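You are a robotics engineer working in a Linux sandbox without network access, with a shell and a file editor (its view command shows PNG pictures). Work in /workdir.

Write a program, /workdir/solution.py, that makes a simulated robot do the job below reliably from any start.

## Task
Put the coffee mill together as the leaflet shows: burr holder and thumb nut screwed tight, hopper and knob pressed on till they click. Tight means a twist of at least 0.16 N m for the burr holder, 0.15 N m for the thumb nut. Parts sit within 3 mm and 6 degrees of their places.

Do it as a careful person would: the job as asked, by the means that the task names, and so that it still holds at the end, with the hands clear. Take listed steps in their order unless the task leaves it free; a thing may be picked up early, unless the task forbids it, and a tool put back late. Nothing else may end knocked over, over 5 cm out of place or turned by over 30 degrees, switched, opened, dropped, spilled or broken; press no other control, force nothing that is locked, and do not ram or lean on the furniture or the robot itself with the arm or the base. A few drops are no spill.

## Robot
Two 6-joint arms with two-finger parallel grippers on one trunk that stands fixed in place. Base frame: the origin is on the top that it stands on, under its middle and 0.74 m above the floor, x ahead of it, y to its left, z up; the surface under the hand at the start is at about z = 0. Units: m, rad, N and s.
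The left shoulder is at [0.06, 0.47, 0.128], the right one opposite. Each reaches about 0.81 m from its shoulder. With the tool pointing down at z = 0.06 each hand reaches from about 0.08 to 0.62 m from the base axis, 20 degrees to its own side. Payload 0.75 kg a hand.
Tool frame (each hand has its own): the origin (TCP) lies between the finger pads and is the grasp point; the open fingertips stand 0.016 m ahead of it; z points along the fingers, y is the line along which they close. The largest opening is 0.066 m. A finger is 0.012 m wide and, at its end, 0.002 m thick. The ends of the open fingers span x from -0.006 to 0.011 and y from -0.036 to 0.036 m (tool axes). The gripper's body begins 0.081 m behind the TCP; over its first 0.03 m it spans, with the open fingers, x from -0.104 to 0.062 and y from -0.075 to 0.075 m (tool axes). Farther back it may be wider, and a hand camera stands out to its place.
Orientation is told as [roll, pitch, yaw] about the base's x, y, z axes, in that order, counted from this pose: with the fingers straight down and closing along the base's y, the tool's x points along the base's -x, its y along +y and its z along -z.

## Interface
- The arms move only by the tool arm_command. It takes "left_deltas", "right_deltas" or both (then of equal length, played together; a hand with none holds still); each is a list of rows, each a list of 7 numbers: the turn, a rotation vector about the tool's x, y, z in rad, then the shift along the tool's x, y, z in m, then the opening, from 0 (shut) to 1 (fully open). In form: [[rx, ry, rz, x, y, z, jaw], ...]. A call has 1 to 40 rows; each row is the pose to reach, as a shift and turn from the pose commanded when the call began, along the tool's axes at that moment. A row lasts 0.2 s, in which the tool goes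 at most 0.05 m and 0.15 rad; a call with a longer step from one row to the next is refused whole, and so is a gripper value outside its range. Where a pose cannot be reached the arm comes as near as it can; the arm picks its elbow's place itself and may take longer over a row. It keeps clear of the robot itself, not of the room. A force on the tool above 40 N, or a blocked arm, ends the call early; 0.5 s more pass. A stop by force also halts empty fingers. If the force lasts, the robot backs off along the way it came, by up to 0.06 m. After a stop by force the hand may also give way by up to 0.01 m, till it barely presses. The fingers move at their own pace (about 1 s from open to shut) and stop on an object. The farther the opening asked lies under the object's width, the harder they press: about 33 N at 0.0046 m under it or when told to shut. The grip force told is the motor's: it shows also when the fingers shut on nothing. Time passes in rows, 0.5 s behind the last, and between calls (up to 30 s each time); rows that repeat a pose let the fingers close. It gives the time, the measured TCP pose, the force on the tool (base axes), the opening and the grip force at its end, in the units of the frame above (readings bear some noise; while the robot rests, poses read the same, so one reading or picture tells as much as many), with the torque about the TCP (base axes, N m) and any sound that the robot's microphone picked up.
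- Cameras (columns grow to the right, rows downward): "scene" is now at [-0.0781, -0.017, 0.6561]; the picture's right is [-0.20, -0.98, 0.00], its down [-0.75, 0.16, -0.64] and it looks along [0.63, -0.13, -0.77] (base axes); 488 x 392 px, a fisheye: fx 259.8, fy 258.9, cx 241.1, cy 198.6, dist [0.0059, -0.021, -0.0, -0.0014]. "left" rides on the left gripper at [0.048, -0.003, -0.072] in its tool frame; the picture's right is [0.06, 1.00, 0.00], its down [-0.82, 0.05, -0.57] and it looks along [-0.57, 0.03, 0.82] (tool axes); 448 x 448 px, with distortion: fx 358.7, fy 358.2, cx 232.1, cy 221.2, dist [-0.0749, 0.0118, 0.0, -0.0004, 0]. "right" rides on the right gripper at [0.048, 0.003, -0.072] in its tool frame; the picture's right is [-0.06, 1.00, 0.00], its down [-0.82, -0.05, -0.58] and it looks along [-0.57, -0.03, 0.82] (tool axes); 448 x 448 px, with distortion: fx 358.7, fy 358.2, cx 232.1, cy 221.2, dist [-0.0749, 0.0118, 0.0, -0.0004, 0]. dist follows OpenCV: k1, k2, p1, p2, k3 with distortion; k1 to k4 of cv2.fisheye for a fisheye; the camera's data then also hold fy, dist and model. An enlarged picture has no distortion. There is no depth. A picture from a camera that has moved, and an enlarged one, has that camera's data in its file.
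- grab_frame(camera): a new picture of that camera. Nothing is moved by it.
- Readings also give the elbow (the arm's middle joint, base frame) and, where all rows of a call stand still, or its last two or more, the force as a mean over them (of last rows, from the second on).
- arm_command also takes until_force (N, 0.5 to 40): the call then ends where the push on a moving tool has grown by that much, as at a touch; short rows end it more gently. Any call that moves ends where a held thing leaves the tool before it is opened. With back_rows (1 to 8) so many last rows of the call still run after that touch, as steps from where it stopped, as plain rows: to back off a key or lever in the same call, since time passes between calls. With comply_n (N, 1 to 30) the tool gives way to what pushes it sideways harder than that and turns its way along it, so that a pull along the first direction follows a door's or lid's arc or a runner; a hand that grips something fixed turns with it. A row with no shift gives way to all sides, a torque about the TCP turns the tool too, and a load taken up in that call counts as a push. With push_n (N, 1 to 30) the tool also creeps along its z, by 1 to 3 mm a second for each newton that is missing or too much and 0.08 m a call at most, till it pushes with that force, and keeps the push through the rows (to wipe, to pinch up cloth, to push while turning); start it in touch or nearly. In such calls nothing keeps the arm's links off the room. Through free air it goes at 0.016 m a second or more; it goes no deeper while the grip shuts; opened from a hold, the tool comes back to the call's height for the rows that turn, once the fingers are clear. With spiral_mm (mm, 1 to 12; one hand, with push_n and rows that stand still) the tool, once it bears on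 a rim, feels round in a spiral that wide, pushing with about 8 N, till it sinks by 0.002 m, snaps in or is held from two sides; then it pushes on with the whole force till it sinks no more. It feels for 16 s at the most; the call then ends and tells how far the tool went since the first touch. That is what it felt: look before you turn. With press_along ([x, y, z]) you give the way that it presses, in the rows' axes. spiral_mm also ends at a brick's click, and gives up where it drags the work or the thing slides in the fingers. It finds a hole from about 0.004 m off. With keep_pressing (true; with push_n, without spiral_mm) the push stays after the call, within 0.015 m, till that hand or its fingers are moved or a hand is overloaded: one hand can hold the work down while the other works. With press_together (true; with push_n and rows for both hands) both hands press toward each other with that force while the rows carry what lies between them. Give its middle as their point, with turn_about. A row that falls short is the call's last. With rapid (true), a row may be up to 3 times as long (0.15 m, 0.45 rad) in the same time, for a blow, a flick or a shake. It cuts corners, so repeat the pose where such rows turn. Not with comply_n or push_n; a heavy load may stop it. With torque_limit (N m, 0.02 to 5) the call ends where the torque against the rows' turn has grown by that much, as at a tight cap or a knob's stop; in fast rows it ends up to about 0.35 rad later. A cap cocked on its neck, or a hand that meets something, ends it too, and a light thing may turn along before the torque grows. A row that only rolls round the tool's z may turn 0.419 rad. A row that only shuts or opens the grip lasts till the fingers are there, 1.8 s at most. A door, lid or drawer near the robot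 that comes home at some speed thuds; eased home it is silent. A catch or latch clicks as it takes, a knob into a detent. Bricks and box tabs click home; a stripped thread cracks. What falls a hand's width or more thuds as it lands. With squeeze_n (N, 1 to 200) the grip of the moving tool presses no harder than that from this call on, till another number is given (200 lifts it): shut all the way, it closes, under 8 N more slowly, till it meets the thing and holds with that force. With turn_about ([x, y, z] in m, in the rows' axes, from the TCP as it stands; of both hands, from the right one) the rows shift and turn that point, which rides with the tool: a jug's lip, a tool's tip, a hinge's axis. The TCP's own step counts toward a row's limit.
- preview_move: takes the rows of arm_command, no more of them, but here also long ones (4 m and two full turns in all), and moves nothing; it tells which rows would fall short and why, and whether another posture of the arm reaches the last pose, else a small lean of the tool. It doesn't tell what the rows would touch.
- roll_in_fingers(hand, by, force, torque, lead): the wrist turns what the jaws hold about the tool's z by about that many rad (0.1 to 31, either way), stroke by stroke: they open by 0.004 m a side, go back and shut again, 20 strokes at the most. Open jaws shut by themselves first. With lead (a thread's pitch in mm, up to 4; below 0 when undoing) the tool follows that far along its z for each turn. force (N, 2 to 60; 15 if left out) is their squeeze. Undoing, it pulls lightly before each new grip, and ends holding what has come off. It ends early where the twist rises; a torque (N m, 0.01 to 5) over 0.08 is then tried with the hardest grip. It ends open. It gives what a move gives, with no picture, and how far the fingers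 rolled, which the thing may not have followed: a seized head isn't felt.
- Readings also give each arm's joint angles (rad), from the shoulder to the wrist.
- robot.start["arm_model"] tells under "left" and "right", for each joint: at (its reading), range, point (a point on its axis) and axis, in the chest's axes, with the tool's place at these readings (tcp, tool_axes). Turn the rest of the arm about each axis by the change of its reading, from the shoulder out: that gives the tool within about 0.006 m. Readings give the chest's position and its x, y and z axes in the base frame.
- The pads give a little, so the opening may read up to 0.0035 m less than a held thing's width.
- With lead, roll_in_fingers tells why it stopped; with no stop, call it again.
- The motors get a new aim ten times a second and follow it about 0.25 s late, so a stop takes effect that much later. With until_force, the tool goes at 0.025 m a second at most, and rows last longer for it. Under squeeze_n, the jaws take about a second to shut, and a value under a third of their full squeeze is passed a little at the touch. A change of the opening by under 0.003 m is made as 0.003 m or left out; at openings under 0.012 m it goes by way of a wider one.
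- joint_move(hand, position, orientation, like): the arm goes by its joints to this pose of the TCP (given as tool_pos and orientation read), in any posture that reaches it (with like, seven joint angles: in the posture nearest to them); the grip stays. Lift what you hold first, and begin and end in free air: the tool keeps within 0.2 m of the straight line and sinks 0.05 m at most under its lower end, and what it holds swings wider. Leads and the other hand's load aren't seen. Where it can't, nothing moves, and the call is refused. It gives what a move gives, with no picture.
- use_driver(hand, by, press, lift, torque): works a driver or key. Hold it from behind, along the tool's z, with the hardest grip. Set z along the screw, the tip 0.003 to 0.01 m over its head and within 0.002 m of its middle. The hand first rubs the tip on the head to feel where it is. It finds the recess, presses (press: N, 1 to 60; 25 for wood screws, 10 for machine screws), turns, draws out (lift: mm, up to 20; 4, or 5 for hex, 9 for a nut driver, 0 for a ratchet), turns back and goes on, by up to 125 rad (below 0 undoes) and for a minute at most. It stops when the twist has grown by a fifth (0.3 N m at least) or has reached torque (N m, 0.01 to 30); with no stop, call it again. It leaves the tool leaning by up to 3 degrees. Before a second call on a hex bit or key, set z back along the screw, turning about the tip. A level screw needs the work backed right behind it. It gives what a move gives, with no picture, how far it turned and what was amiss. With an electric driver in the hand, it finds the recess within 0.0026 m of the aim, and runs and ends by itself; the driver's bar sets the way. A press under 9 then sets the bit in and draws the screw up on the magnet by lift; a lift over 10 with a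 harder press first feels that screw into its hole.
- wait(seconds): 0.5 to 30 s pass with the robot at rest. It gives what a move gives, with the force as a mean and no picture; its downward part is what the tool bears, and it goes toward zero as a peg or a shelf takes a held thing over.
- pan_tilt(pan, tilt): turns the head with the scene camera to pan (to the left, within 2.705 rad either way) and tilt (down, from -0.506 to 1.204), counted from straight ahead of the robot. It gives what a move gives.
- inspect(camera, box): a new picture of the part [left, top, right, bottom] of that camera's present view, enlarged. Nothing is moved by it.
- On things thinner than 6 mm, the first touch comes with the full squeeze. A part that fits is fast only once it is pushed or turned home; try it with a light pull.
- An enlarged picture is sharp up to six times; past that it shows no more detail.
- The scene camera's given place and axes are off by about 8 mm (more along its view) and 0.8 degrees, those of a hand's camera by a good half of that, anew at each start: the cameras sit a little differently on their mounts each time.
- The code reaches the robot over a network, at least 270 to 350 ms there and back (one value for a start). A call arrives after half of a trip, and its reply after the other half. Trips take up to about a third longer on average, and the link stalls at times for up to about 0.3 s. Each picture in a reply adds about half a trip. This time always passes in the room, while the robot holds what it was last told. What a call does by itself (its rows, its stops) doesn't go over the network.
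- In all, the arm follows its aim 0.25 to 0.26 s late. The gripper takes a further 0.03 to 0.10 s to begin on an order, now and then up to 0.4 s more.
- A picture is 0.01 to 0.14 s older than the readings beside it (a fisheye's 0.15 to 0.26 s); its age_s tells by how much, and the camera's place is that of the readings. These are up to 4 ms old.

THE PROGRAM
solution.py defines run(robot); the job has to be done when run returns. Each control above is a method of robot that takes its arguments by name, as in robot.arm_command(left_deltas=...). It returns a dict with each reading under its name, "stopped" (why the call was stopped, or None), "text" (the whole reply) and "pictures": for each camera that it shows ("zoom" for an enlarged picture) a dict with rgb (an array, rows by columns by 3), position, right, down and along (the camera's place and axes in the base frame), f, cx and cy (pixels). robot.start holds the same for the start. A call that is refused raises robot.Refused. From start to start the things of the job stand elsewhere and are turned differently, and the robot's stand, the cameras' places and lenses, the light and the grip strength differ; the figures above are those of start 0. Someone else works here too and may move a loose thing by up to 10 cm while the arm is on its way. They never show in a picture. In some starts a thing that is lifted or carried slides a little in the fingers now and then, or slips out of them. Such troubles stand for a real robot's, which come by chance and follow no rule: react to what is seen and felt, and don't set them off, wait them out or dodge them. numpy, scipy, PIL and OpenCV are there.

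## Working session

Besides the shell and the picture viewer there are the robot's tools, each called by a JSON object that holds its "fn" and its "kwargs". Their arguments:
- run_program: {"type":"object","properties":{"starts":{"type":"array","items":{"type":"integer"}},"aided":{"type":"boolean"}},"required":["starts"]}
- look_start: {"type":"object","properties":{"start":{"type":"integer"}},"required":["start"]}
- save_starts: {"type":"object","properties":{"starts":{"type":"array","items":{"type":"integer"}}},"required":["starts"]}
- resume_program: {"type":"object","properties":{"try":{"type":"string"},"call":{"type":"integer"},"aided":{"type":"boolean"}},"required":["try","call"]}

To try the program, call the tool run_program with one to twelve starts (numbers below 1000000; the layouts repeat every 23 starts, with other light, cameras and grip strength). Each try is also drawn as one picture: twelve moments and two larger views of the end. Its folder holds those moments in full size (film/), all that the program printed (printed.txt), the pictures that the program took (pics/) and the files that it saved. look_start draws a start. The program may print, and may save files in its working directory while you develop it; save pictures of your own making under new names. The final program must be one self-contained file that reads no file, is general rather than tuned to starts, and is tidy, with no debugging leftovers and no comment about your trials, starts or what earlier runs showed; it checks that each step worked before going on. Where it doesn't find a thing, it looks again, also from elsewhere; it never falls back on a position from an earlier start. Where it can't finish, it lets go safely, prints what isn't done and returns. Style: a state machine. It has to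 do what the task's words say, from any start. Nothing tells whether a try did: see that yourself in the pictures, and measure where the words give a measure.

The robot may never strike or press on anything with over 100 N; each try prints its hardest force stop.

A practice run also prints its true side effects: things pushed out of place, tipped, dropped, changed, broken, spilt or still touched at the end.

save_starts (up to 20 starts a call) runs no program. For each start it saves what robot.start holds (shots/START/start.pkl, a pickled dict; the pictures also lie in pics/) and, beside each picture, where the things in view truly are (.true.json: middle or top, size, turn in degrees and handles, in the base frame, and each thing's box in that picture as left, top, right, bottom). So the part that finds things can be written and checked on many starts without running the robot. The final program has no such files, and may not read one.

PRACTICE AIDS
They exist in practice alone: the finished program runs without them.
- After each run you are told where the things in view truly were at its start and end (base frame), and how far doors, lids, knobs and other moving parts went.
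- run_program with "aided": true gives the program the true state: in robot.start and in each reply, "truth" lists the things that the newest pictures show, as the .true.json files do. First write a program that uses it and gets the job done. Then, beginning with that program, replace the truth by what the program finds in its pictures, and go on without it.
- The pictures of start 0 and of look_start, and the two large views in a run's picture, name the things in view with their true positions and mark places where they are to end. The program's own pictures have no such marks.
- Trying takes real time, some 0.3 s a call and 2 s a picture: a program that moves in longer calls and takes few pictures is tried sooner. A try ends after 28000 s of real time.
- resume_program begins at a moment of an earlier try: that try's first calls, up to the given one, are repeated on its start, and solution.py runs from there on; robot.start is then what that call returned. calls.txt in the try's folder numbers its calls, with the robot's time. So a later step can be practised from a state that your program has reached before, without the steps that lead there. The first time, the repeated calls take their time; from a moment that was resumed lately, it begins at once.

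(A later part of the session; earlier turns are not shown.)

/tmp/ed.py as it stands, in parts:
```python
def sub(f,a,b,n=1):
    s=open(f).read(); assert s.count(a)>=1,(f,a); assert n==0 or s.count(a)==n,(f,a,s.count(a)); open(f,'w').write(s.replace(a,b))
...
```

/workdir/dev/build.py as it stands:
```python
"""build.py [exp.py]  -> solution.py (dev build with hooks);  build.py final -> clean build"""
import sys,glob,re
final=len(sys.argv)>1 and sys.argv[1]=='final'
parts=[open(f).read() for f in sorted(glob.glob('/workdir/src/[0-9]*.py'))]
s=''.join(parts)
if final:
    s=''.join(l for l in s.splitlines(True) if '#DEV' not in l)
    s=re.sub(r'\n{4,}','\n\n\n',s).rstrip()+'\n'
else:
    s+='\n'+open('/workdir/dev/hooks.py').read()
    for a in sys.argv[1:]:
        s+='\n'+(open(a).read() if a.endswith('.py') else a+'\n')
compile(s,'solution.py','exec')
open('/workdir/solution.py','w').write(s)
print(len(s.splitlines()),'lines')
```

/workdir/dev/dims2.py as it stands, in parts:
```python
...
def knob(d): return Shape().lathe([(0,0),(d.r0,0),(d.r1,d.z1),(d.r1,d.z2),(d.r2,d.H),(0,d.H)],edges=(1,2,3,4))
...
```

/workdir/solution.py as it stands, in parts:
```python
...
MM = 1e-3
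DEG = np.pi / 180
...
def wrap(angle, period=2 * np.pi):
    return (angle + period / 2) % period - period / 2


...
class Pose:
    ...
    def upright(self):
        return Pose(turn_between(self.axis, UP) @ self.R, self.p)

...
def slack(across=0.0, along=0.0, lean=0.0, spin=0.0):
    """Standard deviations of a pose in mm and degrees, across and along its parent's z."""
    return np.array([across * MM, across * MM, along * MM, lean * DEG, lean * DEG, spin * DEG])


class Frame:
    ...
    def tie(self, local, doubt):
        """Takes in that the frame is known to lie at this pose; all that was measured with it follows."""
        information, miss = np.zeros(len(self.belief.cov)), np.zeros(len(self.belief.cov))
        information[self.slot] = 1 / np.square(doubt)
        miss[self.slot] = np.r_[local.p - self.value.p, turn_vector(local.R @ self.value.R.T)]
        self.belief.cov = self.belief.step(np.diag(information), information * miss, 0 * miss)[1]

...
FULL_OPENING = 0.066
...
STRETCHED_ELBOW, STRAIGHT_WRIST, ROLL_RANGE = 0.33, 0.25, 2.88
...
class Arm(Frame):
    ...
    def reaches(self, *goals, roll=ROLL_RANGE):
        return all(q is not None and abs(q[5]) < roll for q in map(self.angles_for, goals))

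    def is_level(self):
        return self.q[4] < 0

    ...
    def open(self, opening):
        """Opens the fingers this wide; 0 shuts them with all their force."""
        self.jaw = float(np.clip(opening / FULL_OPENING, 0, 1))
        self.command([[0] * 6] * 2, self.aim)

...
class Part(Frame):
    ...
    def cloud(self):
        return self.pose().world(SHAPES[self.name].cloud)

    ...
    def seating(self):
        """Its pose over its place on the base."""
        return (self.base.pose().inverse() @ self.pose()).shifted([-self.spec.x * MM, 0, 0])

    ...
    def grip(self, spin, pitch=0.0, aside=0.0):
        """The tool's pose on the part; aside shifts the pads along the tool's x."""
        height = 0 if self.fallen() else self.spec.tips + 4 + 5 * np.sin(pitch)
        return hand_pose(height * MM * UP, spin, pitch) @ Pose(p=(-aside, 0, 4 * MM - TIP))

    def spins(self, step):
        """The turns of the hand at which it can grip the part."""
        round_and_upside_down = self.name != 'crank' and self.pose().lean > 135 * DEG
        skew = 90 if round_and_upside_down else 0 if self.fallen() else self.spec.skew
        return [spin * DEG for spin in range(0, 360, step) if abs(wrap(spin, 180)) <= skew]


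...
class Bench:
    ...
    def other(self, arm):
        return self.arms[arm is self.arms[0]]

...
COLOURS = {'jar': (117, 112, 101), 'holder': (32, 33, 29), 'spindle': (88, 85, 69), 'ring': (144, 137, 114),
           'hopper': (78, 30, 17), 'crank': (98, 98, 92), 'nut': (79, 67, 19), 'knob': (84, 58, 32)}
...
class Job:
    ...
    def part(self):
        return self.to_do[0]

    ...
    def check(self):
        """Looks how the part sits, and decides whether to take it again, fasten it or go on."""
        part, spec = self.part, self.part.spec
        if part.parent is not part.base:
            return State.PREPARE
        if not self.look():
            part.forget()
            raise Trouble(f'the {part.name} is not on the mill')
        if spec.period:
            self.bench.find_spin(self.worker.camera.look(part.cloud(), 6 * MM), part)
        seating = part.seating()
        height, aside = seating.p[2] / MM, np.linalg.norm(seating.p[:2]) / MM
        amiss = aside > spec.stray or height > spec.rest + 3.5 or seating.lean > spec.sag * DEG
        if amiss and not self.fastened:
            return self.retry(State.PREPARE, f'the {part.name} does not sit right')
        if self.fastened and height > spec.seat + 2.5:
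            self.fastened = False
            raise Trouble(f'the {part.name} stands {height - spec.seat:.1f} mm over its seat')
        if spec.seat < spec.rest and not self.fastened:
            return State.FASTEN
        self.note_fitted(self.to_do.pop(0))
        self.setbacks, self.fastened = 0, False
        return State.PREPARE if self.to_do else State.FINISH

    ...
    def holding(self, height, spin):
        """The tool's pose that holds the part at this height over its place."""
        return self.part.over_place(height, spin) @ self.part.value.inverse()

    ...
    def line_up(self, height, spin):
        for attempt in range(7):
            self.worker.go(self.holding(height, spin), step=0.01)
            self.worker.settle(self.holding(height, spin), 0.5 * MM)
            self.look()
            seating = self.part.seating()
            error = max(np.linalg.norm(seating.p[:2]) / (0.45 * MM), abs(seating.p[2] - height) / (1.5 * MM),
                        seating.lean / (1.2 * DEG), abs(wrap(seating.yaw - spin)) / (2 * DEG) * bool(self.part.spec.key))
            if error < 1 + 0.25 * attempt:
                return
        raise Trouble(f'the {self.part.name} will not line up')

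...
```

```bash
cd /workdir; cat src/50_bench.py
```

```text
# ---------------------------------------------------------------- parts

@dataclass
class Spec:
    """How a part is held and where it goes, in mm and degrees. Heights on the base are those of the part's foot."""
    tips: float  # height of the fingertips on the part
    width: float  # between the pads when it is held
    opening: float  # of the fingers on their way to it
    base: str  # the part that it goes on
    marks: tuple  # the parts to see it against
    gates: tuple  # heights at which it has to be lined up
    rest: float  # height when it is put on
    seat: float  # height when it is fastened
    skew: float = 90  # how far the grip may be turned from the part's x
    key: float = 0  # it fits every so many degrees (0: any way round)
    period: float = 0  # it looks the same every so many degrees (0: it is round)
    x: float = 0  # of its place on the base
    stray: float = 7  # put on, it lies no farther than this from its place
    sag: float = 5  # and leans no more than this


SPECS = {
    'jar': Spec(63, 48.5, 66, '', (), (2,), 0, 0, stray=30),
    'holder': Spec(18.5, 48.6, 66, 'jar', ('jar',), (72,), 65, 59, skew=50, period=180),
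    'spindle': Spec(40, 9.5, 36, 'holder', ('holder',), (29,), 17, 17, period=90),
    'ring': Spec(13.5, 38.4, 54, 'holder', ('holder', 'spindle'), (100, 29), 17, 17, skew=35, key=180, period=180),
    'hopper': Spec(30, 57.8, 66, 'holder', ('holder', 'spindle'), (100, 58, 33), 18.3, 17.2),
    'crank': Spec(3, 17.9, 40, 'spindle', ('hopper', 'spindle'), (83, 70), 58, 58, skew=0, key=90, period=360, sag=14),
    'nut': Spec(3.5, 22.6, 38, 'spindle', ('hopper', 'crank', 'spindle'), (83,), 76, 70, sag=15),
    'knob': Spec(17, 26.6, 48, 'crank', ('crank',), (26,), 10, 6.3, x=79.6, sag=10),
}


@dataclass
class Fall:
    """How a part that has fallen over lies and is gripped, in mm and degrees."""
    waist: tuple  # the point between the pads
    lies: tuple = ((90, 0, 0), (180, 0, 0))  # its turns out of the upright
    rising: tuple = (2, 1)  # of these axes, the first that lies level is the next to be raised


FALLS = {
    'jar': Fall((0, 0, 30)),
    'holder': Fall((0, 0, 9)),
    'spindle': Fall((0, 0, 26), ((97, 0, 0),)),
    'ring': Fall((0, 0, 11)),
    'hopper': Fall((0, 0, 25)),
    'crank': Fall((35, 0, 3), ((90, 0, 0), (-90, 0, 0), (0, 189, 0), (0, -90, 0)), (0, 2)),
    'nut': Fall((0, 0, 7)),
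    'knob': Fall((0, 0, 21), ((79, 0, 0), (180, 0, 0))),
}
TIP_FROM, TIP_TO = -38 * DEG, 52 * DEG


class Part(Frame):
    """A part of the mill. It hangs on nothing while it lies about, else on a tool or on its base."""

    def __init__(self, belief, name, base):
        super().__init__(belief, None, Pose(), slack())
        self.name, self.spec, self.fall, self.base = name, SPECS[name], FALLS[name], base
        self.width, self.height = self.spec.width * MM, SHAPES[name].cloud[:, 2].max()
        self.taken_at, self.fitted, self.upset, self.not_at = None, False, False, []

    def found(self, pose, doubt):
        self.shape = SHAPES[self.name]
        self.place(None, pose, doubt)

    def forget(self):
        self.shape = None
        self.place(None, self.pose(), slack())

    def cloud(self):
        return self.pose().world(SHAPES[self.name].cloud)

    def shake(self, shift=1, spin=1):
        """Allows for so many times the way it may have shifted and spun since the last look."""
        if self.parent is None and self.upset:
            doubt = slack(0.3, 0.2, 0.4, 0.5)
        elif self.parent is None or self.fitted and self.name == 'jar':
            doubt = slack(0.3, 0, 0, 0.5)
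        elif self.fitted:
            doubt = slack(0.05, 0, 0.15, 0.7) if self.name in ('spindle', 'crank') else slack(spin=0.3)
        else:
            doubt = slack(0.25, 0.3, 0.4, 0.5)
        self.loosen(doubt * ([shift] * 5 + [spin]))

    def seating(self):
        """Its pose over its place on the base."""
        return (self.base.pose().inverse() @ self.pose()).shifted([-self.spec.x * MM, 0, 0])

    def over_place(self, height, spin):
        return self.base.pose() @ Pose(about_z(spin), (self.spec.x * MM, 0, height))

    def fallen(self):
        return self.pose().lean > 45 * DEG

    def stance(self):
        """The frame in which grips are given; on a fallen part it is level, and its x shows the end to be raised."""
        pose = self.pose()
        if not self.fallen():
            return pose.upright() if self.parent or pose.lean < 4 * DEG else pose
        waist = pose.world(np.multiply(self.fall.waist, MM))
        rising = next(pose.R[:, k] for k in self.fall.rising if abs(pose.R[2, k]) < 0.7)
        return Pose(about_z(bearing(rising)), (*waist[:2], max(waist[2], self.cloud()[:, 2].min() + 9 * MM)))

    def grip(self, spin, pitch=0.0, aside=0.0):
        """The tool's pose on the part; aside shifts the pads along the tool's x."""
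        height = 0 if self.fallen() else self.spec.tips + 4 + 5 * np.sin(pitch)
        return hand_pose(height * MM * UP, spin, pitch) @ Pose(p=(-aside, 0, 4 * MM - TIP))

    def spins(self, step):
        """The turns of the hand at which it can grip the part."""
        round_and_upside_down = self.name != 'crank' and self.pose().lean > 135 * DEG
        skew = 90 if round_and_upside_down else 0 if self.fallen() else self.spec.skew
        return [spin * DEG for spin in range(0, 360, step) if abs(wrap(spin, 180)) <= skew]


# ------------------------------------------------------ handling the parts

WORK_AREA_DEPTH = 0.48
TRAY_FLOOR, TRAY_RIM, TRAY_AREA = 4 * MM, 12 * MM, 0.18 ** 2


class Bench:
    """Two arms, the belief about the parts, and the ways to look at, take and carry them."""

    def __init__(self, robot):
        self.link, self.belief = Link(robot), Belief()
        self.arms = self.link.arms = [Arm(self.belief, self.link, side) for side in ('left', 'right')]
        self.spot, self.parts = Frame(self.belief, None, Pose(), slack()), {}
        for name, spec in SPECS.items():
            self.parts[name] = Part(self.belief, name, self.parts.get(spec.base, self.spot))
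        self.rims = np.zeros((0, 3))

    def other(self, arm):
        return self.arms[arm is self.arms[0]]

    def loose_parts(self):
        return [part for part in self.parts.values() if part.parent is None]

    def mill(self):
        return [part for part in self.parts.values() if part.fitted]

    # Looking

    def fit_all(self, view, parts):
        """Fits the parts to the picture, the plainly seen ones first; gives the agreement of each."""
        waiting = list(parts)
        for needed in (GOOD_AGREEMENT, LEAST_AGREEMENT)[len(parts) < 2:]:
            for part in list(waiting):
                before = self.belief.snapshot()
                if view.seek(part) > needed:
                    waiting.remove(part)
                else:
                    self.belief.restore(before)
        return np.array([0.0 if part in waiting else view.agreement(part) for part in parts])

    def confirm(self, view, parts):
        """Gives those of the parts that the picture shows, if need be allowing that they or the camera have moved."""
        dev_before(self)  #DEV
        parts = [part for part in parts if len(view.edges(part)[0]) > 45 or view.share_shown(part) > 0.7]
        before, weights = self.belief.snapshot(), np.sqrt([len(view.edges(part)[0]) for part in parts])
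        scores = self.fit_all(view, parts)
        dev_scores(parts, scores, weights)  #DEV
        if np.any(scores < GOOD_AGREEMENT):
            narrow, lost = self.belief.snapshot(), [part for part, score in zip(parts, scores) if not score]
            self.belief.restore(before)
            for part in self.parts.values():
                # The spin of a nearly round part hardly shows, so it is not given up lightly.
                spun = part.name == 'crank' or part in lost and not part.fitted
                if part.fitted or part in parts:
                    part.shake(10, 14 * spun)
            if view.camera.parent:
                view.camera.parent.loosen(1.5 * PLAY)
            wide = self.fit_all(view, parts)
            gain = weights @ (np.maximum(wide, LEAST_AGREEMENT) - np.maximum(scores, LEAST_AGREEMENT)) / weights.sum()
            dev_scores(parts, wide, weights, gain)  #DEV
            if gain > 0.04:
                scores = wide
            else:
                self.belief.restore(narrow)
        return [part for part, score in zip(parts, scores) if score > LEAST_AGREEMENT]

    def find_spin(self, view, part):
        """Tries the part at every turn about its axis, and takes the one that the picture shows."""
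        start, scores, fewest = part.value, [], max(10, 0.75 * len(view.edges(part, 3.0)[0]))
        spins = np.arange(0, part.spec.period, 2) * DEG
        for spin in spins:
            part.value = start @ Pose(about_z(spin))
            _, pixels, normals = view.edges(part, 3.0)
            scores.append(view.match(pixels[None], normals, view.grain)[0] if len(pixels) > fewest else 0)
        spin = wrap(spins[np.argmax(scores)], part.spec.period * DEG)
        dev_spin(part, spin, scores)  #DEV
        part.value = start
        if max(scores) > max(scores[:3] + scores[-2:]) + 0.01:
            part.value = start @ Pose(about_z(spin))
            part.loosen(slack(0.5, 0, 0, 4))
            view.fit([part])

    def study(self, arm, parts, margin=6 * MM):
        """Looks at these parts with the arm's camera and corrects the belief; gives those that were seen."""
        view = arm.camera.look(np.vstack([part.cloud() for part in parts]), margin)
        for part in self.parts.values():
            part.shake()
        seen = self.confirm(view, parts)
        dev_view(self, view, parts)  #DEV
        return seen

    def calibrate_camera(self, arm):
        """Finds where the camera sits on the hand, from the fingers in its picture."""
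        view, start, results = arm.camera.look(), self.belief.snapshot(), []
        for depth in (0, 8 * MM, -8 * MM, 15 * MM, -15 * MM):
            arm.camera.nudge(np.r_[depth * arm.camera.nominal.axis, 0, 0, 0])
            results.append((view.seek(arm.tool, tries=6), self.belief.snapshot()))
            dev_score(arm.tool, results[-1][0])  #DEV
            self.belief.restore(start)
            if results[-1][0] > 0.93:
                break
        score, best = max(results, key=lambda result: result[0])
        if score < LEAST_AGREEMENT:
            raise Trouble(f'the {arm.side} camera does not show its fingers')
        self.belief.restore(best)
        dev_view(self, view, [arm.tool])  #DEV

    def looking_pose(self, arm, point, yaw, down, distance):
        """The tool's pose at which the camera looks at point, towards yaw and so far below the horizon."""
        tilt = np.arcsin(-arm.camera.nominal.axis[0])
        R = hand_pose(point, yaw, np.pi / 2 - down - tilt).R
        return self.within_reach(arm, Pose(R, point - R @ arm.camera.value.world([0, 0, distance])))

    # Moving

    def obstacles(self, *skipped):
        clouds = [body.pose().world(body.shape.cloud) for body in self.belief.bodies() if body not in skipped]
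        return np.vstack([self.rims, *clouds])

    def moving_cloud(self, arm):
        """The hand and its load, in the tool's frame."""
        load = [arm.load.value.world(arm.load.shape.cloud)] if arm.load else []
        return np.vstack([arm.tool.shape.cloud[::2], *load])

    def within_reach(self, arm, pose):
        """The pose, drawn towards the arm's shoulder as far as it has to be."""
        inwards = level(bearing(arm.shoulder - pose.p))
        for back in np.arange(0, 0.2, 0.005):
            if all(arm.angles_for(pose.shifted((back - spare) * inwards)) is not None for spare in (3 * MM, 0)):
                return pose.shifted(back * inwards)
        raise Trouble(f'the {arm.side} hand cannot get near {np.round(pose.p, 3)}')

    def raised(self, arm, pose, rise):
        """The pose, raised by this much or as far as the arm can."""
        for height in np.arange(rise, 0, -0.02):
            with suppress(Trouble):
                return self.within_reach(arm, pose.shifted(height * UP))
        return pose

    def travel(self, arm, goal):
        """Takes the tool to goal by the lowest arch that keeps clear of the parts and the other hand."""
        start, cloud, others = arm.tool.pose(), self.moving_cloud(arm), cKDTree(self.obstacles(arm.tool, arm.load))
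        if np.linalg.norm(goal.p - start.p) < 3 * MM and np.allclose(goal.R, start.R, atol=0.02):
            return

        def gap(pose):
            return min(0.03, others.query(pose.world(cloud), distance_upper_bound=0.03)[0].min())

        ends, ways = [(end.p, gap(end) - 3 * MM) for end in (start, goal)], []
        for height in max(start.p[2], goal.p[2]) + np.arange(0, 0.13, 0.025):
            corners = [self.raised(arm, end, height - end.p[2]) for end in (start, goal) if end.p[2] < height - 8 * MM]
            path = arm.path([*corners, goal], 0.03)
            spare = min(gap(pose) - min(0.025, *(room + 0.2 * np.linalg.norm(pose.p - p) for p, room in ends))
                        for pose in map(arm.tool_at, path))
            ways.append((spare, path))
            if spare > 0:
                break
        spare, path = max(ways, key=lambda way: way[0])
        dev_log(self, 'travel', arm.side, len(ways), round(spare * 1000, 1), ps(goal))  #DEV
        if spare < -12 * MM:
            raise Trouble(f'the {arm.side} hand has no free way to {np.round(goal.p, 3)}')
        arm.follow(path)

    def withdraw(self, arm):
        """Draws the hand straight out from among the parts."""
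        tool, others = arm.tool.pose(), self.obstacles(arm.load, *(a.tool for a in self.arms))
        level_hand = arm.is_level()
        near = others[np.linalg.norm((others - tool.p) * (1, 1, level_hand), axis=1) < 0.05]
        if len(near) and level_hand:
            back = min(TIP + 28 * MM - tool.local(near)[:, 2].min(), 55 * MM)
            if back > 3 * MM:
                arm.go(tool.shifted(-back * tool.axis), push=0)
        elif len(near):
            rise = near[:, 2].max() + 14 * MM - tool.world(self.moving_cloud(arm))[:, 2].min()
            if rise > 3 * MM:
                arm.go(self.raised(arm, tool, rise), step=0.01, push=0)

    def move(self, arm, goal):
        """Travels to goal; a change between a level and a downward hand is made beside the work."""
        if arm.is_level() != (goal.axis[2] > -0.4):
            yaw = -50 * DEG * arm.sign
            stages = [hand_pose(arm.shoulder * [1, 1, 0] + 0.27 * level(yaw) + 0.22 * UP, yaw, 35 * DEG),
                      level_pose(arm.shoulder * [1, 1, 0] + 0.34 * level(yaw) + 0.2 * UP, yaw, 0)]
            here, there = stages[::-1] if arm.is_level() else stages
            self.travel(arm, here)
            arm.swing(arm.angles_for(there))
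        self.travel(arm, goal)

    def rest(self, arm):
        self.move(arm, hand_pose((0.32, 0.3 * arm.sign, 0.25), -0.6 * arm.sign))

    def watch(self, arm):
        """Takes the hand to where its camera sees the mill from the side."""
        arm.jaw, middle = 1.0, (self.mill() or [self.spot])[0].pose().p + 0.1 * UP
        self.move(arm, self.looking_pose(arm, middle, bearing(middle - arm.shoulder), 20 * DEG, 0.27))

    # Taking and letting go

    def yard(self, arm, part):
        """A place and heading on the bare table at which the arm has room to tip a fallen part up."""
        others, options = cKDTree(self.obstacles(part, *(arm.tool for arm in self.arms))), []
        for x, y, yaw in product((0.1, 0.14), (0.17, 0.23), np.arange(0, 360, 30) * DEG):
            poses = [hand_pose((x, y * arm.sign, z), yaw + spin, pitch) for z in (0.02, 0.1)
                     for spin, pitch in ((np.pi, 0), (-0.3, TIP_FROM), (0.3, TIP_FROM), (0, TIP_TO))]
            if arm.reaches(*poses):
                gap = min(others.query(pose.world(OPEN_HAND.cloud[::4]))[0].min() for pose in poses)
                options.append((gap, Pose(about_z(yaw), (x, y * arm.sign, 0))))
        return max(options, key=lambda option: option[0])[1]

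    def grips(self, arm, part):
        """The grips to choose from, each with its cost. A fallen part is taken aslant only where it can be tipped."""
        if not part.fallen():
            return [(part.grip(spin, pitch * DEG, 2 * MM), pitch / 12) for spin in part.spins(15) for pitch in (0, 15, 30)]
        in_yard = self.yard(arm, part).inverse() @ part.stance()
        aslant = [spin for spin in part.spins(15) if abs(wrap(in_yard.yaw + spin)) < 0.3
                  and np.linalg.norm(in_yard.p[:2]) < 0.04 and (spin == 0 or len(part.spins(15)) > 2)]
        return ([(part.grip(spin, TIP_FROM, 3 * MM), 0) for spin in aslant]
                + [(part.grip(spin, 0, 3 * MM), 10) for spin in part.spins(15)])

    def plan_grip(self, part, arms, lowest=0.0):
        """The arm, and its tool's pose on the part, that take it with room to spare and within reach.

        Where a tray's rim leaves no room, the fingertips stay above the rim.
        """
        stance, cloud, options = part.stance(), hand_shape(part.spec.opening * MM).cloud, []
        others = self.obstacles(part, *(arm.tool for arm in self.arms))
        others = cKDTree(others[others[:, 2] > lowest])
        for arm in arms:
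            out = (stance.p - arm.shoulder) * [1, 1, 0]
            for grip, cost in self.grips(arm, part):
                grip = grip.shifted(max(0, lowest - (stance @ grip).world(cloud)[:, 2].min()) * UP)
                tool, above = stance @ grip, self.over_part(part, grip, 10 * MM)
                gap = min(others.query(pose.world(cloud), distance_upper_bound=0.02)[0].min()
                          for pose in (tool, tool.towards(above, 0.5)))
                cost += (max(0, 15 * MM - gap) / (4 * MM)) ** 2 + np.linalg.norm(out) / 0.08
                cost += max(0, tool.world(cloud)[:, 0].max() - WORK_AREA_DEPTH) / 0.02
                cost += 0.3 * abs(wrap(tool.yaw + np.pi - bearing(out)))
                if gap > 4.5 * MM:
                    options.append((cost, arm, grip, (tool, above.shifted(8 * MM * unit(out)))))
        for _, arm, grip, poses in sorted(options, key=lambda option: option[0]):
            if arm.reaches(*poses):
                return arm, grip
        if lowest < TRAY_RIM:
            return self.plan_grip(part, arms, TRAY_RIM + 0.5 * MM)
        raise Trouble(f'no hand can take the {part.name}')

    def over_part(self, part, grip, clear):
        """The tool's pose above its grip on the part, the fingertips this far over the part's top."""
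        stance = part.stance()
        rise = stance.local(part.cloud())[:, 2].max() + clear - grip.world(OPEN_HAND.cloud)[:, 2].min()
        return stance @ grip.shifted(rise * UP)

    def hover(self, arm, part, grip, clear=0.04):
        arm.jaw = part.spec.opening * MM / FULL_OPENING
        self.move(arm, self.within_reach(arm, self.over_part(part, grip, clear)))

    def take(self, arm, part, grip):
        """From above the part: lines the fingers up, lowers them round it and shuts them."""
        arm.go(self.over_part(part, grip, 6 * MM))
        for _ in range(3):
            if not self.study(arm, [part]):
                if part.parent is None:
                    part.forget()
                raise Trouble(f'the {part.name} is not under the {arm.side} hand')
            goal = self.over_part(part, grip, 6 * MM)
            if np.linalg.norm((goal.p - arm.tool.pose().p)[:2]) < 1.5 * MM:
                break
            arm.go(goal)
        arm.go(part.stance() @ grip, step=0.008)
        self.study(arm, [part])
        self.shut_on(arm, part, grip)

    def shut_on(self, arm, part, grip):
        arm.settle(part.stance() @ grip)
        dev_miss(self, arm, part.stance() @ grip, 'grip')  #DEV
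        arm.open(0)
        dev_log(self, 'width', part.name, arm.width, self.link.reply[arm.side + '_gripper_force'])  #DEV
        if arm.width < 3 * MM or not part.fallen() and abs(arm.width - part.width) > 2.5 * MM:
            arm.open(part.spec.opening * MM)
            raise Trouble(f'the {arm.side} hand has missed the {part.name}')
        arm.load, arm.load_width = part, arm.width

    def let_go(self, arm, base, opening=None):
        """Takes the strain off the held part and opens the fingers; from now on it hangs on base."""
        part = arm.load
        arm.press(0)
        arm.load = None
        if part.parent is arm.tool:
            part.attach(base, slack())
        part.loosen(slack(0.7, 0.7, 0.7, 2))
        arm.open(opening or part.spec.opening * MM)
```

```bash
cd /workdir; cat src/60_finder.py; cat dev/hooks.py
```

```text
# ------------------------------------------------------ finding the parts

TABLE = (0.04, -0.58), (0.5, 0.58)
SURE_AGREEMENT = 0.58
COLOURS = {'jar': (117, 112, 101), 'holder': (32, 33, 29), 'spindle': (88, 85, 69), 'ring': (144, 137, 114),
           'hopper': (78, 30, 17), 'crank': (98, 98, 92), 'nut': (79, 67, 19), 'knob': (84, 58, 32)}


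def colour_distance(seen, known):
    """How far a colour is from a known one; light and camera alone make up to about 1.5."""
    a, b = (np.log(np.array([r / g, b / g, r + g + b])) for r, g, b in np.add([seen, known], 4.0))
    return np.linalg.norm((a - b) / np.r_[0.11 + 0.17 * np.abs(b[:2]), 0.5])


class Finder:
    """Finds the trays and the loose parts, with the head's camera or a hand's."""

    def __init__(self, bench):
        self.bench, self.belief, self.head, self.outlines = bench, bench.belief, None, []

    def aim_head(self):
        link = self.bench.link
        link.call('pan_tilt', pan=-0.2, tilt=1.0)
        picture = link.call('grab_frame', camera='scene')['pictures']['scene']
        self.head = Camera(self.belief, link, 'scene', None, Pose(), picture, slack(10, 12, 0.9, 0.9))

    def find_trays(self):
        view = self.head.look()
        red, green, blue = np.moveaxis(view.smooth, 2, 0)
        mask = (green > 1.2 * red + 3) & (green > 1.15 * blue + 3)
        self.outlines = []
        for contour in cv2.findContours(mask.astype(np.uint8), cv2.RETR_EXTERNAL, cv2.CHAIN_APPROX_NONE)[0]:
            pixels = cv2.convexHull(contour)[:, 0].astype(float)
            area = cv2.contourArea(view.on_level(pixels, TRAY_RIM)[:, :2].astype(np.float32))
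            if 0.6 * TRAY_AREA < area < 1.5 * TRAY_AREA:
                self.outlines.append((view, pixels))
        dev_view(self.bench, view, [])  #DEV

    def trays(self):
        """The corners of each tray's rim."""
        boxes = [cv2.boxPoints(cv2.minAreaRect(view.on_level(pixels, TRAY_RIM)[:, :2].astype(np.float32)))
                 for view, pixels in self.outlines]
        return [np.c_[box, np.full(4, TRAY_RIM)] for box in boxes]

    def rims(self):
        """Points along the outer and the inner edge of the trays' rims."""
        squares = [tray.mean(0) + share * (tray - tray.mean(0)) for tray in self.trays() for share in (1, 0.94)]
        return np.vstack([np.zeros((0, 3))] + [between(s[i - 1], s[i], 4 * MM) for s in squares for i in range(4)])

    def floor(self, point):
        inside = any(cv2.pointPolygonTest(tray[:, :2].astype(np.float32), tuple(point[:2]), False) > 0
                     for tray in self.trays())
        return TRAY_FLOOR if inside else 0.0

    def survey(self):
        """Looks with the head's camera where a part was dropped, at the trays and at the table, till all are found."""
        loose = self.bench.loose_parts()
        dropped = [part.pose().p * [1, 1, 0] for part in loose if part.upset and not part.shape]
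        trays = [tray.mean(0) for tray in self.trays()]
        table = [np.array([x, y, 0]) for y in (-0.12, 0.12, -0.36, 0.36) for x in (0.34, 0.14)]
        for middles in filter(None, (dropped, trays, table)):
            self.review(*(self.head.look(middle + circle(0.14, 0.02, 0.05)[0]) for middle in middles))
            if all(part.shape for part in loose):
                break

    def peer(self, arm, point, radius, aside=0.0):
        """Looks round this point from above with the arm's camera; near the shoulder, the hand keeps in front of it."""
        out = (point - arm.shoulder)[:2]
        yaw = bearing(out) - arm.sign * (aside + 70 * DEG * (np.linalg.norm(out) < 0.33))
        self.bench.move(arm, self.bench.looking_pose(arm, point, yaw, 65 * DEG, 0.32))
        self.review(arm.camera.look(point + circle(radius, 0, 0.05)[0]))

    def scout(self, part):
        """Looks for a part that the head does not show with the hands' cameras."""
        for arm in self.bench.arms:
            for x, y in ((0.36, 0.28), (0.33, 0.08), (0.14, 0.14)):
                if part.shape is None:
                    self.peer(arm, np.array([x, y * arm.sign, 0]), 0.2)
            self.bench.rest(arm)

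    def find_mill(self, arm):
        """Finds the mill again after it has been moved: roughly with the head's camera, then with this hand's."""
        bench, mill = self.bench, self.bench.mill()
        for hand in bench.arms:
            bench.rest(hand)
        mill[0].loosen(slack(50))
        view = self.head.look(mill[0].pose().p + circle(0.18, 0.05, 0.05)[0])
        found = bench.confirm(view, sorted(mill, key=lambda part: -part.width * part.height))
        dev_view(bench, view, mill)  #DEV
        mill[0].loosen(slack(3))
        bench.watch(arm)
        if not found or not bench.study(arm, mill, 0.02):
            raise Trouble('the mill is nowhere to be seen')
        for part in mill:
            if part.name in ('spindle', 'crank'):
                bench.find_spin(arm.camera.look(part.cloud(), 6 * MM), part)

    def review(self, *views):
        """Confirms the loose parts that the pictures should show, and searches them for the missing ones."""
        bench, seen = self.bench, []
        for view in views:
            shown = [part for part in bench.loose_parts() if part.shape and view.share_shown(part) > 0.7]
            confirmed = bench.confirm(view, shown)
            for part in shown:
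                if part in confirmed:
                    seen.append((view, part))
                else:
                    part.forget()
        finds = [(*self.trial(view, part, pose), view, part)
                 for part in bench.loose_parts() if not part.shape for view in views
                 for lie in ((0, 0, 0), *part.fall.lies * part.upset) for pose in self.hunt(view, part, lie)]
        dev_finds(bench, finds)  #DEV
        for score, pose, view, part in sorted(finds, key=lambda find: -find[0]):
            cloud = pose.world(SHAPES[part.name].cloud)
            apart = cKDTree(bench.obstacles()).query(cloud)[0].mean() > 8 * MM
            mistaken = view.camera is self.head and sum(np.linalg.norm(cloud.mean(0) - p) < 0.03 for p in part.not_at) > 1
            if score > SURE_AGREEMENT and apart and not mistaken and not part.shape:
                part.found(pose, slack(100, 2, 2, 5) if part.upset else slack(100, 0.2, 0.1, 5))
                view.fit([part])
                seen.append((view, part))
        for view, part in seen:
            if part.shape and part.spec.period:
                bench.find_spin(view, part)
        for part in bench.loose_parts():
            part.loosen(slack(1.5))
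        for view in views:  #DEV
            dev_view(bench, view, bench.loose_parts())  #DEV

    def resting(self, part, pose):
        """The pose, at the height at which the part touches the table or a tray."""
        cloud = pose.world(SHAPES[part.name].cloud)
        return pose.shifted((self.floor(cloud.mean(0)) - cloud[:, 2].min()) * UP)

    def trial(self, view, part, pose):
        """How well the part agrees with the picture near this pose, and where; the belief stays as it was."""
        before, may_lean = self.belief.snapshot(), part.upset and view.camera is not self.head
        self.belief.cov *= 0
        part.found(pose, slack(4, 2, 5, 5) if may_lean else slack(4, 1, 0.3, 5))
        score, fitted = view.seek(part, tries=2) if view.share_shown(part) > 0.8 else 0.0, part.pose()
        if score > LEAST_AGREEMENT:
            colour = COLOURS['holder' if part.name == 'jar' and pose.lean > 135 * DEG else part.name]  # its foot is dark
            score -= 0.1 * max(0, colour_distance(view.colour(part), colour) - 1.5)
            score -= 0.15 * (part.name in ('nut', 'knob'))  # so few edges are easily mistaken
        part.forget()
        self.belief.restore(before)
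        score += 0.05 * part.upset * pose.axis @ part.pose().axis  # in doubt, it still points the way it did
        flat = turn_between(fitted.R @ pose.R[2], UP)
        return score, self.resting(part, fitted if flat[2, 2] < np.cos(4 * DEG) else Pose(flat @ fitted.R, fitted.p))

    def hunt(self, view, part, lie):
        """The few poses on the table at which the edges of the part, lying this way, fit the picture best."""
        shape, grain, finds = SHAPES[part.name], view.strange_grain(), []
        lying = turn(np.multiply(lie, DEG))
        cloud = shape.cloud @ lying.T
        foot = np.r_[cloud.mean(0)[:2], cloud[:, 2].min()]
        period = 360 if abs(lying[2, 2]) < 0.99 else part.spec.period * (part.upset or part.name == 'crank')
        for us, vs in product(*(np.array_split(np.arange(0, size, 4.0), 4) for size in view.size)):
            places = view.on_level(np.array(list(product(us, vs))), TRAY_FLOOR / 2)
            places = places[np.all((places[:, :2] > TABLE[0]) & (places[:, :2] < TABLE[1]), axis=1)]
            for yaw in range(0, period + 1, 8) if len(places) else ():
                turned = Pose(about_z(yaw * DEG)) @ Pose(lying, -foot)
                pose = turned.shifted(places.mean(0))
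                eye = pose.local(view.pose().p)
                points, tangents = shape.outline(eye, 4 * MM)
                keep = np.flatnonzero(~shape.hides(points, eye))
                keep = keep[::len(keep) // 50 + 1]
                pixels = view.pixel((places[:, None] + turned.world(points[keep])).reshape(-1, 3))
                normals = view.normals(pose, points[keep], tangents[keep])[1]
                scores = view.match(pixels.reshape(len(places), -1, 2), normals, grain)
                finds.append((scores.max(), turned.shifted(places[scores.argmax()])))
        poses = []
        for _, pose in sorted(finds, key=lambda find: -find[0]):
            if len(poses) < (6 if part.upset else 3) and all(np.linalg.norm(pose.p - other.p) > 8 * MM for other in poses):
                poses.append(pose)
        return [self.resting(part, pose) for pose in poses]


from PIL import Image
import pickle, time, os, glob, traceback
np.set_printoptions(precision=2,suppress=True,linewidth=200)
NAMES={'coffee mill jar':'jar','burr holder':'holder','mill spindle':'spindle','ring burr':'ring','mill hopper':'hopper','mill crank':'crank','thumb nut':'nut','crank knob':'knob'}
def truth_pose(t):
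    p=np.array([*t['centre'][:2],t['foot_top_z'][0]]); R=about_z(t['yaw']*DEG)
    if t['name']=='mill crank': p=p-R[:,0]*0.0404
    return Pose(R,p)
def draw(view,bodies,scale=1):
    im=cv2.resize(view.rgb,None,fx=scale,fy=scale,interpolation=cv2.INTER_CUBIC)
    for b in bodies:
        if b.shape is None: continue
        _,uv,_=view.edges(b,max(2,7/scale))
        for u,v in (uv+0.5)*scale-0.5: cv2.circle(im,(int(round(u*4)),int(round(v*4))),3,(0,255,255),-1,cv2.LINE_AA,2)
    return Image.fromarray(im)
DEV=dict(calls=0,views=0,scores=[],truth={},seen={})
def dev_log(bench,*a):
    with open('log.txt','a') as f: print(f"[{DEV['calls']:3d} {bench.link.reply['t']:6.1f}]",*a,file=f)
def ps(p):
    return f"{np.round(p.p*1000,1).tolist()} lean {np.round(np.degrees(p.axis[:2]),1).tolist()} yaw {np.degrees(p.yaw):.1f}"
class _P(pickle.Pickler):
    def persistent_id(self,o):
        if isinstance(o,type) and o.__name__ in globals() and globals()[o.__name__] is o: return ('c',o.__name__)
        if isinstance(o,State): return ('e',o.name)
        if o is DEV.get('robot') and o is not None: return ('r',)
        if isinstance(o,Spec): return ('p',[n for n,s in SPECS.items() if s is o][0])
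        if isinstance(o,np.ndarray) and o.ndim==3 and o.size>100000: return ('n',)
        if isinstance(o,np.ndarray) and o.ndim==2 and o.size>100000: return ('n',)
        if isinstance(o,Shape):
            for n,s in SHAPES.items():
                if s is o: return ('s',n)
            return ('h',2*abs(o.lines[0][0][1])+0.00014)
class _U(pickle.Unpickler):
    def persistent_load(self,i):
        k=i[0]
        return globals()[i[1]] if k=='c' else SHAPES[i[1]] if k=='s' else State[i[1]] if k=='e' else SPECS[i[1]] if k=='p' else None if k=='n' else hand_shape(i[1]) if k=='h' else DEV.get('robot')
def save(o,name):
    with open(name,'wb') as f: _P(f).dump(o)
def load(name):
    with open(name,'rb') as f: return _U(f).load()
def dev_score(part,score): DEV['scores'].append(f"{getattr(part,'name','hand')}:{score:.2f}")
def dev_before(bench): DEV['before']=bench.belief.snapshot()
def dev_scores(parts,scores,weights,gain=None):
    DEV['scores'].append(('' if gain is None else '| ')+' '.join(f"{p.name}:{s:.2f}"+(f"/{w*w:.0f}" if gain is None and (s<0.68) else '') for p,s,w in zip(parts,scores,weights))+('' if gain is None else f" gain {gain:.2f}"+('!' if gain>0.04 else '')))
def dev_follow(arm,path,heading,push):
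    with open('follow.pkl','ab') as f: pickle.dump(dict(call=DEV['calls'],t=arm.link.reply['t'],side=arm.side,q0=DEV['q0'][0],aim0=arm.solve(DEV['q0'][1],DEV['q0'][0]),path=np.array(path),heading=heading,push=push,q=arm.q,trim=arm.trim.copy(),lag=arm.lag(path[-1],heading),mid=arm.lag(path[-1],0),load=arm.load and arm.load.name,reply={k:v for k,v in arm.link.reply.items() if k.startswith(arm.side)}),f)
def dev_spin(part,spin,scores): DEV['scores'].append(f"spin({part.name}):{np.degrees(spin):.0f}/{max(scores):.2f}/{np.median(scores):.2f}")
def dev_finds(bench,finds):
    DEV['finds']=finds
    if finds: dev_log(bench,'finds',' '.join(f"{p.name}:{s:.2f}@{q.p[0]*1000:.0f},{q.p[1]*1000:.0f}/{np.degrees(q.lean):.0f}" for s,q,_,p in sorted(finds,key=lambda f:-f[0]) if s>0.5))
def dev_view(bench,view,bodies):
    DEV['views']+=1
    tag=f"v{DEV['views']:03d}_{view.camera.name[0]}_{'-'.join(getattr(b,'name','hand') for b in bodies)}"
    os.makedirs('views',exist_ok=True)
    view.before=DEV.pop('before',None)
    save((bench,view,cv2.imencode('.png',view.rgb)[1].tobytes(),dict(DEV['seen'])),'views/'+tag+'.pkl')
    dev_log(bench,'   ',tag[:6],' '.join(DEV['scores'])); DEV['scores'].clear()
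def load_view(name):
    b,v,png,v_truth=load(name); v.rgb=cv2.imdecode(np.frombuffer(png,np.uint8),1); v.__dict__.pop('grain',None); v.truth=v_truth
    v.smooth=cv2.GaussianBlur(v.rgb.astype(np.float32),(0,0),0.8); return b,v
def dev_state(job):
    DEV['robot']=job.link.robot; name=job.to_do[0].name if job.to_do else '-'
    dev_log(job.bench,'STATE',job.state.name,name,job.worker.side,f'cpu {time.process_time():.0f}')
    save((job,{k:DEV[k] for k in('calls','views')}),f"cp_{DEV['calls']:04d}_{job.state.name}_{name}.pkl")
    if DEV.get('stop') and DEV['stop'](job): job.state=State.END; raise StopIteration
def dev_trace(t):
    if not isinstance(t,Trouble): traceback.print_exc()
def dev_miss(b,arm,g,tag=''):
    t=arm.tool.pose(); dev_log(b,'miss',tag,arm.side,(t.p-g.p)*1000,np.degrees(turn_vector(t.R@g.R.T)),dev_force(b,arm))
def dev_force(b,arm):
    r=b.link.reply; s=arm.side
    return f"F {np.round(r.get(s+'_mean force',r[s+'_wrist_force']),1).tolist()} T {r[s+'_wrist_torque']}"
_call=Link.call
def _counted(self,name,**kw):
    DEV['calls']+=1
    r=_call(self,name,**kw)
    if r.get('truth') and r.get('pictures'):
        DEV['seen']={NAMES[t['name']]:t for t in r['truth'] if t['name'] in NAMES}; DEV['truth'].update(DEV['seen'])
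    with open('replies.txt','a') as f: f.write(f"--- {DEV['calls']} {name} { {k:(v if 'deltas' not in k else len(v)) for k,v in kw.items()} }\n{r['text']}\n")
    if r.get('stopped') or r.get('heard'):
        with open('log.txt','a') as f: print(f"[{DEV['calls']:3d}] stopped:",r.get('stopped'),'heard:',r.get('heard'),file=f)
    return r
Link.call=_counted
def resume(robot,run,call,state=''):
    DEV['robot']=robot
    job,d=load(sorted(glob.glob(f'/workdir/runs/{run}*/cp_{call:04d}_{state}*.pkl'),key=os.path.getmtime)[-1]); DEV.update(d)
    job.link.robot=robot
    for c in job.bench.belief.frames:
        if isinstance(c,Camera): c.lens['rgb']=np.zeros((392,488,3) if c.name=='scene' else (448,448,3),np.uint8)
    return job
def run(robot):
    DEV['robot']=robot
    try: (resume(robot,*DEV['resume']) if 'resume' in DEV else Job(robot)).run()
    except StopIteration: pass
```

```bash
cd /workdir; awk 'length>120{print FNR": "$0}' solution.py; cat dev/ed.py; head -5 src/10_geometry.py; for f in src/*.py; do echo $f; tail -c 60 $f | od -c | tail -3; done; python3 -m pyflakes solution.py 2>&1 | head; python3 -m pycodestyle --max-line-length=120 solution.py 2>&1 | head
```

```text
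1203:             return [(part.grip(spin, pitch * DEG, 2 * MM), pitch / 12) for spin in part.spins(15) for pitch in (0, 15, 30)]
1394:             mistaken = view.camera is self.head and sum(np.linalg.norm(cloud.mean(0) - p) < 0.03 for p in part.not_at) > 1
1417:             colour = COLOURS['holder' if part.name == 'jar' and pose.lean > 135 * DEG else part.name]  # its foot is dark
1449:             if len(poses) < (6 if part.upset else 3) and all(np.linalg.norm(pose.p - other.p) > 8 * MM for other in poses):
1650:                 arm.open(FULL_OPENING if arm.is_level() or not self.to_do else max(arm.width, self.part.spec.opening * MM))
1751:             if arm.reaches(*(self.holding(z * MM, spin) for z in (spec.gates[0] + 16, spec.seat)), roll=ROLL_RANGE - 0.2):
1762:                         seating.lean / (1.2 * DEG), abs(wrap(seating.yaw - spin)) / (2 * DEG) * bool(self.part.spec.key))
1784:         part.tie(Pose(seating.upright().R, np.array([part.spec.x, 0, part.spec.seat]) * MM), slack(across, 0.1, lean, 90))
def sub(f,a,b,n=1):
    s=open(f).read(); assert s.count(a)>=1,(f,a); assert n==0 or s.count(a)==n,(f,a,s.count(a)); open(f,'w').write(s.replace(a,b))
def span(f,a,b,new):
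    s=open(f).read(); assert s.count(a)==1,(a,s.count(a)); i=s.index(a); j=s.index(b,i+1) if b else len(s); open(f,'w').write(s[:i]+new+s[j:])
G,S,B,A,N,F,J=['/workdir/src/'+x for x in '10_geometry.py 20_shapes.py 30_belief.py 40_arm.py 50_bench.py 60_finder.py 70_job.py'.split()]
from contextlib import suppress
from dataclasses import dataclass
from enum import Enum
from functools import cached_property
from itertools import combinations, product
src/10_geometry.py
0000040       2   )       @       P   o   s   e   (   a   b   o   u   t
0000060   _   z   (   r   o   l   l   )   )  \n  \n  \n
0000074
src/20_shapes.py
0000040   ]   ,       e   d   g   e   s   =   (   1   ,       2   ,    
0000060   3   ,       4   )   )   ,  \n   }  \n  \n  \n
0000074
src/30_belief.py
0000040   t   u   r   e   s   '   ]   [   s   e   l   f   .   n   a   m
0000060   e   ]   ,       s   e   l   f   )  \n  \n  \n
0000074
src/40_arm.py
0000040   p   l   y   )  \n                                   r   e   t
0000060   u   r   n       r   e   p   l   y  \n  \n  \n
0000074
src/50_bench.py
0000040   r       p   a   r   t   .   s   p   e   c   .   o   p   e   n
0000060   i   n   g       *       M   M   )  \n  \n  \n
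0000074
src/60_finder.py
0000040       p   o   s   e   )       f   o   r       p   o   s   e    
0000060   i   n       p   o   s   e   s   ]  \n  \n  \n
0000074
src/70_job.py
0000040   o   b   o   t   )   :  \n                   J   o   b   (   r
0000060   o   b   o   t   )   .   r   u   n   (   )  \n
0000074
python3.13: No module named pyflakes
python3.13: No module named pycodestyle
```

View /workdir/runs/043_start2/film.png

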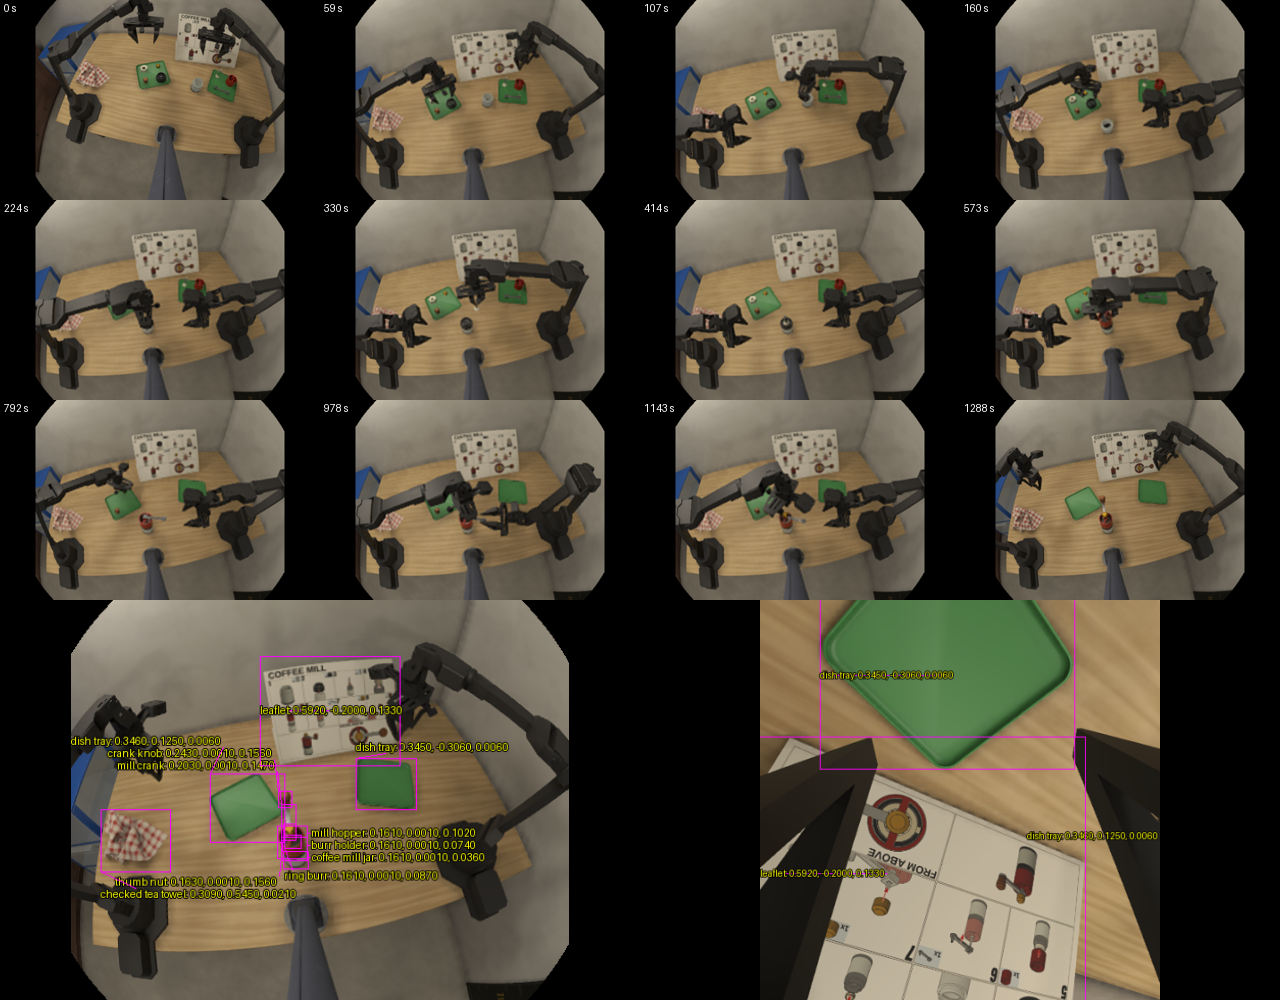

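```bash
cd /workdir; cat > /tmp/e.py <<'EOF'
exec(open('/workdir/dev/ed.py').read())
sub(G,'''from contextlib import suppress
''','''"""Puts the coffee mill together: jar, burr holder, spindle, ring burr, hopper, crank, thumb nut and knob.

The arms are soft and the cameras sit askew, so one Kalman filter (Belief) holds the joints' offsets, the cameras'
mounts and the parts' poses, and every picture corrects it by fitting the parts' edges (View). One hand works while the
other one watches or holds. Job is the state machine that takes each part from the tray to its seat.
"""
from contextlib import suppress
''')
sub(N,'''            return [(part.grip(spin, pitch * DEG, 2 * MM), pitch / 12) for spin in part.spins(15) for pitch in (0, 15, 30)]
''','''            return [(part.grip(spin, pitch * DEG, 2 * MM), pitch / 12)
                    for spin, pitch in product(part.spins(15), (0, 15, 30))]
''')
sub(F,'''            mistaken = view.camera is self.head and sum(np.linalg.norm(cloud.mean(0) - p) < 0.03 for p in part.not_at) > 1
''','''            denials = sum(np.linalg.norm(cloud.mean(0) - point) < 0.03 for point in part.not_at)
            mistaken = view.camera is self.head and denials > 1
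''')
sub(F,'''            colour = COLOURS['holder' if part.name == 'jar' and pose.lean > 135 * DEG else part.name]  # its foot is dark
''','''            dark_foot_up = part.name == 'jar' and pose.lean > 135 * DEG
            colour = COLOURS['holder' if dark_foot_up else part.name]
''')
sub(F,'''        poses = []
        for _, pose in sorted(finds, key=lambda find: -find[0]):
            if len(poses) < (6 if part.upset else 3) and all(np.linalg.norm(pose.p - other.p) > 8 * MM for other in poses):
''','''        poses, most = [], 6 if part.upset else 3
        for _, pose in sorted(finds, key=lambda find: -find[0]):
            if len(poses) < most and all(np.linalg.norm(pose.p - other.p) > 8 * MM for other in poses):
''')
sub(J,'''                arm.open(FULL_OPENING if arm.is_level() or not self.to_do else max(arm.width, self.part.spec.opening * MM))
''','''                wide = arm.is_level() or not self.to_do
                arm.open(FULL_OPENING if wide else max(arm.width, self.part.spec.opening * MM))
''')
sub(J,'''            if arm.reaches(*(self.holding(z * MM, spin) for z in (spec.gates[0] + 16, spec.seat)), roll=ROLL_RANGE - 0.2):
''','''            highest, lowest = (self.holding(z * MM, spin) for z in (spec.gates[0] + 16, spec.seat))
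            if arm.reaches(highest, lowest, roll=ROLL_RANGE - 0.2):
''')
sub(J,'''            error = max(np.linalg.norm(seating.p[:2]) / (0.45 * MM), abs(seating.p[2] - height) / (1.5 * MM),
                        seating.lean / (1.2 * DEG), abs(wrap(seating.yaw - spin)) / (2 * DEG) * bool(self.part.spec.key))
''','''            askew = abs(wrap(seating.yaw - spin)) if self.part.spec.key else 0
            error = max(np.linalg.norm(seating.p[:2]) / (0.45 * MM), abs(seating.p[2] - height) / (1.5 * MM),
                        seating.lean / (1.2 * DEG), askew / (2 * DEG))
''')
sub(J,'''        seating = part.seating()
        across, lean = {'jar': (100, 0.05), 'spindle': (0.3, 0.5), 'crank': (0.3, 20)}.get(part.name, (0.2, 0.2))
        part.tie(Pose(seating.upright().R, np.array([part.spec.x, 0, part.spec.seat]) * MM), slack(across, 0.1, lean, 90))
''','''        seat = Pose(part.seating().upright().R, np.array([part.spec.x, 0, part.spec.seat]) * MM)
        across, lean = {'jar': (100, 0.05), 'spindle': (0.3, 0.5), 'crank': (0.3, 20)}.get(part.name, (0.2, 0.2))
        part.tie(seat, slack(across, 0.1, lean, 90))
''')
EOF
python3 /tmp/e.py; python3 dev/build.py final; awk 'length>120{print FNR": "$0}' solution.py
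cat > dev/unused.py <<'EOF'
import ast,collections,re
s=open('/workdir/solution.py').read(); t=ast.parse(s)
words=collections.Counter(re.findall(r'[A-Za-z_]\w*',s))
defs=set()
for n in ast.walk(t):
    if isinstance(n,(ast.FunctionDef,ast.ClassDef)): defs.add(n.name)
    if isinstance(n,ast.Name) and isinstance(n.ctx,ast.Store): defs.add(n.id)
    if isinstance(n,ast.Attribute) and isinstance(n.ctx,ast.Store): defs.add(n.attr)
    if isinstance(n,ast.alias): defs.add(n.asname or n.name)
    if isinstance(n,ast.arg): defs.add(n.arg)
loads=collections.Counter()
for n in ast.walk(t):
    if isinstance(n,ast.Name) and isinstance(n.ctx,ast.Load): loads[n.id]+=1
    if isinstance(n,ast.Attribute) and isinstance(n.ctx,ast.Load): loads[n.attr]+=1
print('never loaded:',sorted(d for d in defs if not loads[d]))
for f in ast.walk(t):
    if isinstance(f,ast.FunctionDef):
        st={n.id for n in ast.walk(f) if isinstance(n,ast.Name) and isinstance(n.ctx,ast.Store)}|{a.arg for a in f.args.args}
        ld={n.id for n in ast.walk(f) if isinstance(n,ast.Name) and isinstance(n.ctx,ast.Load)}
        u=st-ld-{'_','self'}
        if u: print(f.name,u)
import builtins
print('undefined:',sorted(n for n in {x.id for x in ast.walk(t) if isinstance(x,ast.Name)} if n not in defs and not hasattr(builtins,n)))
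EOF
python3 dev/unused.py; grep -n "dev_\|DEV" solution.py
```

```text
1942 lines
never loaded: ['_', '__matmul__', 'calibrate', 'check', 'examine', 'fasten', 'finish', 'give_up', 'pick', 'prepare', 'recover', 'search', 'set_down']
undefined: ['refusal', 'trouble']
```

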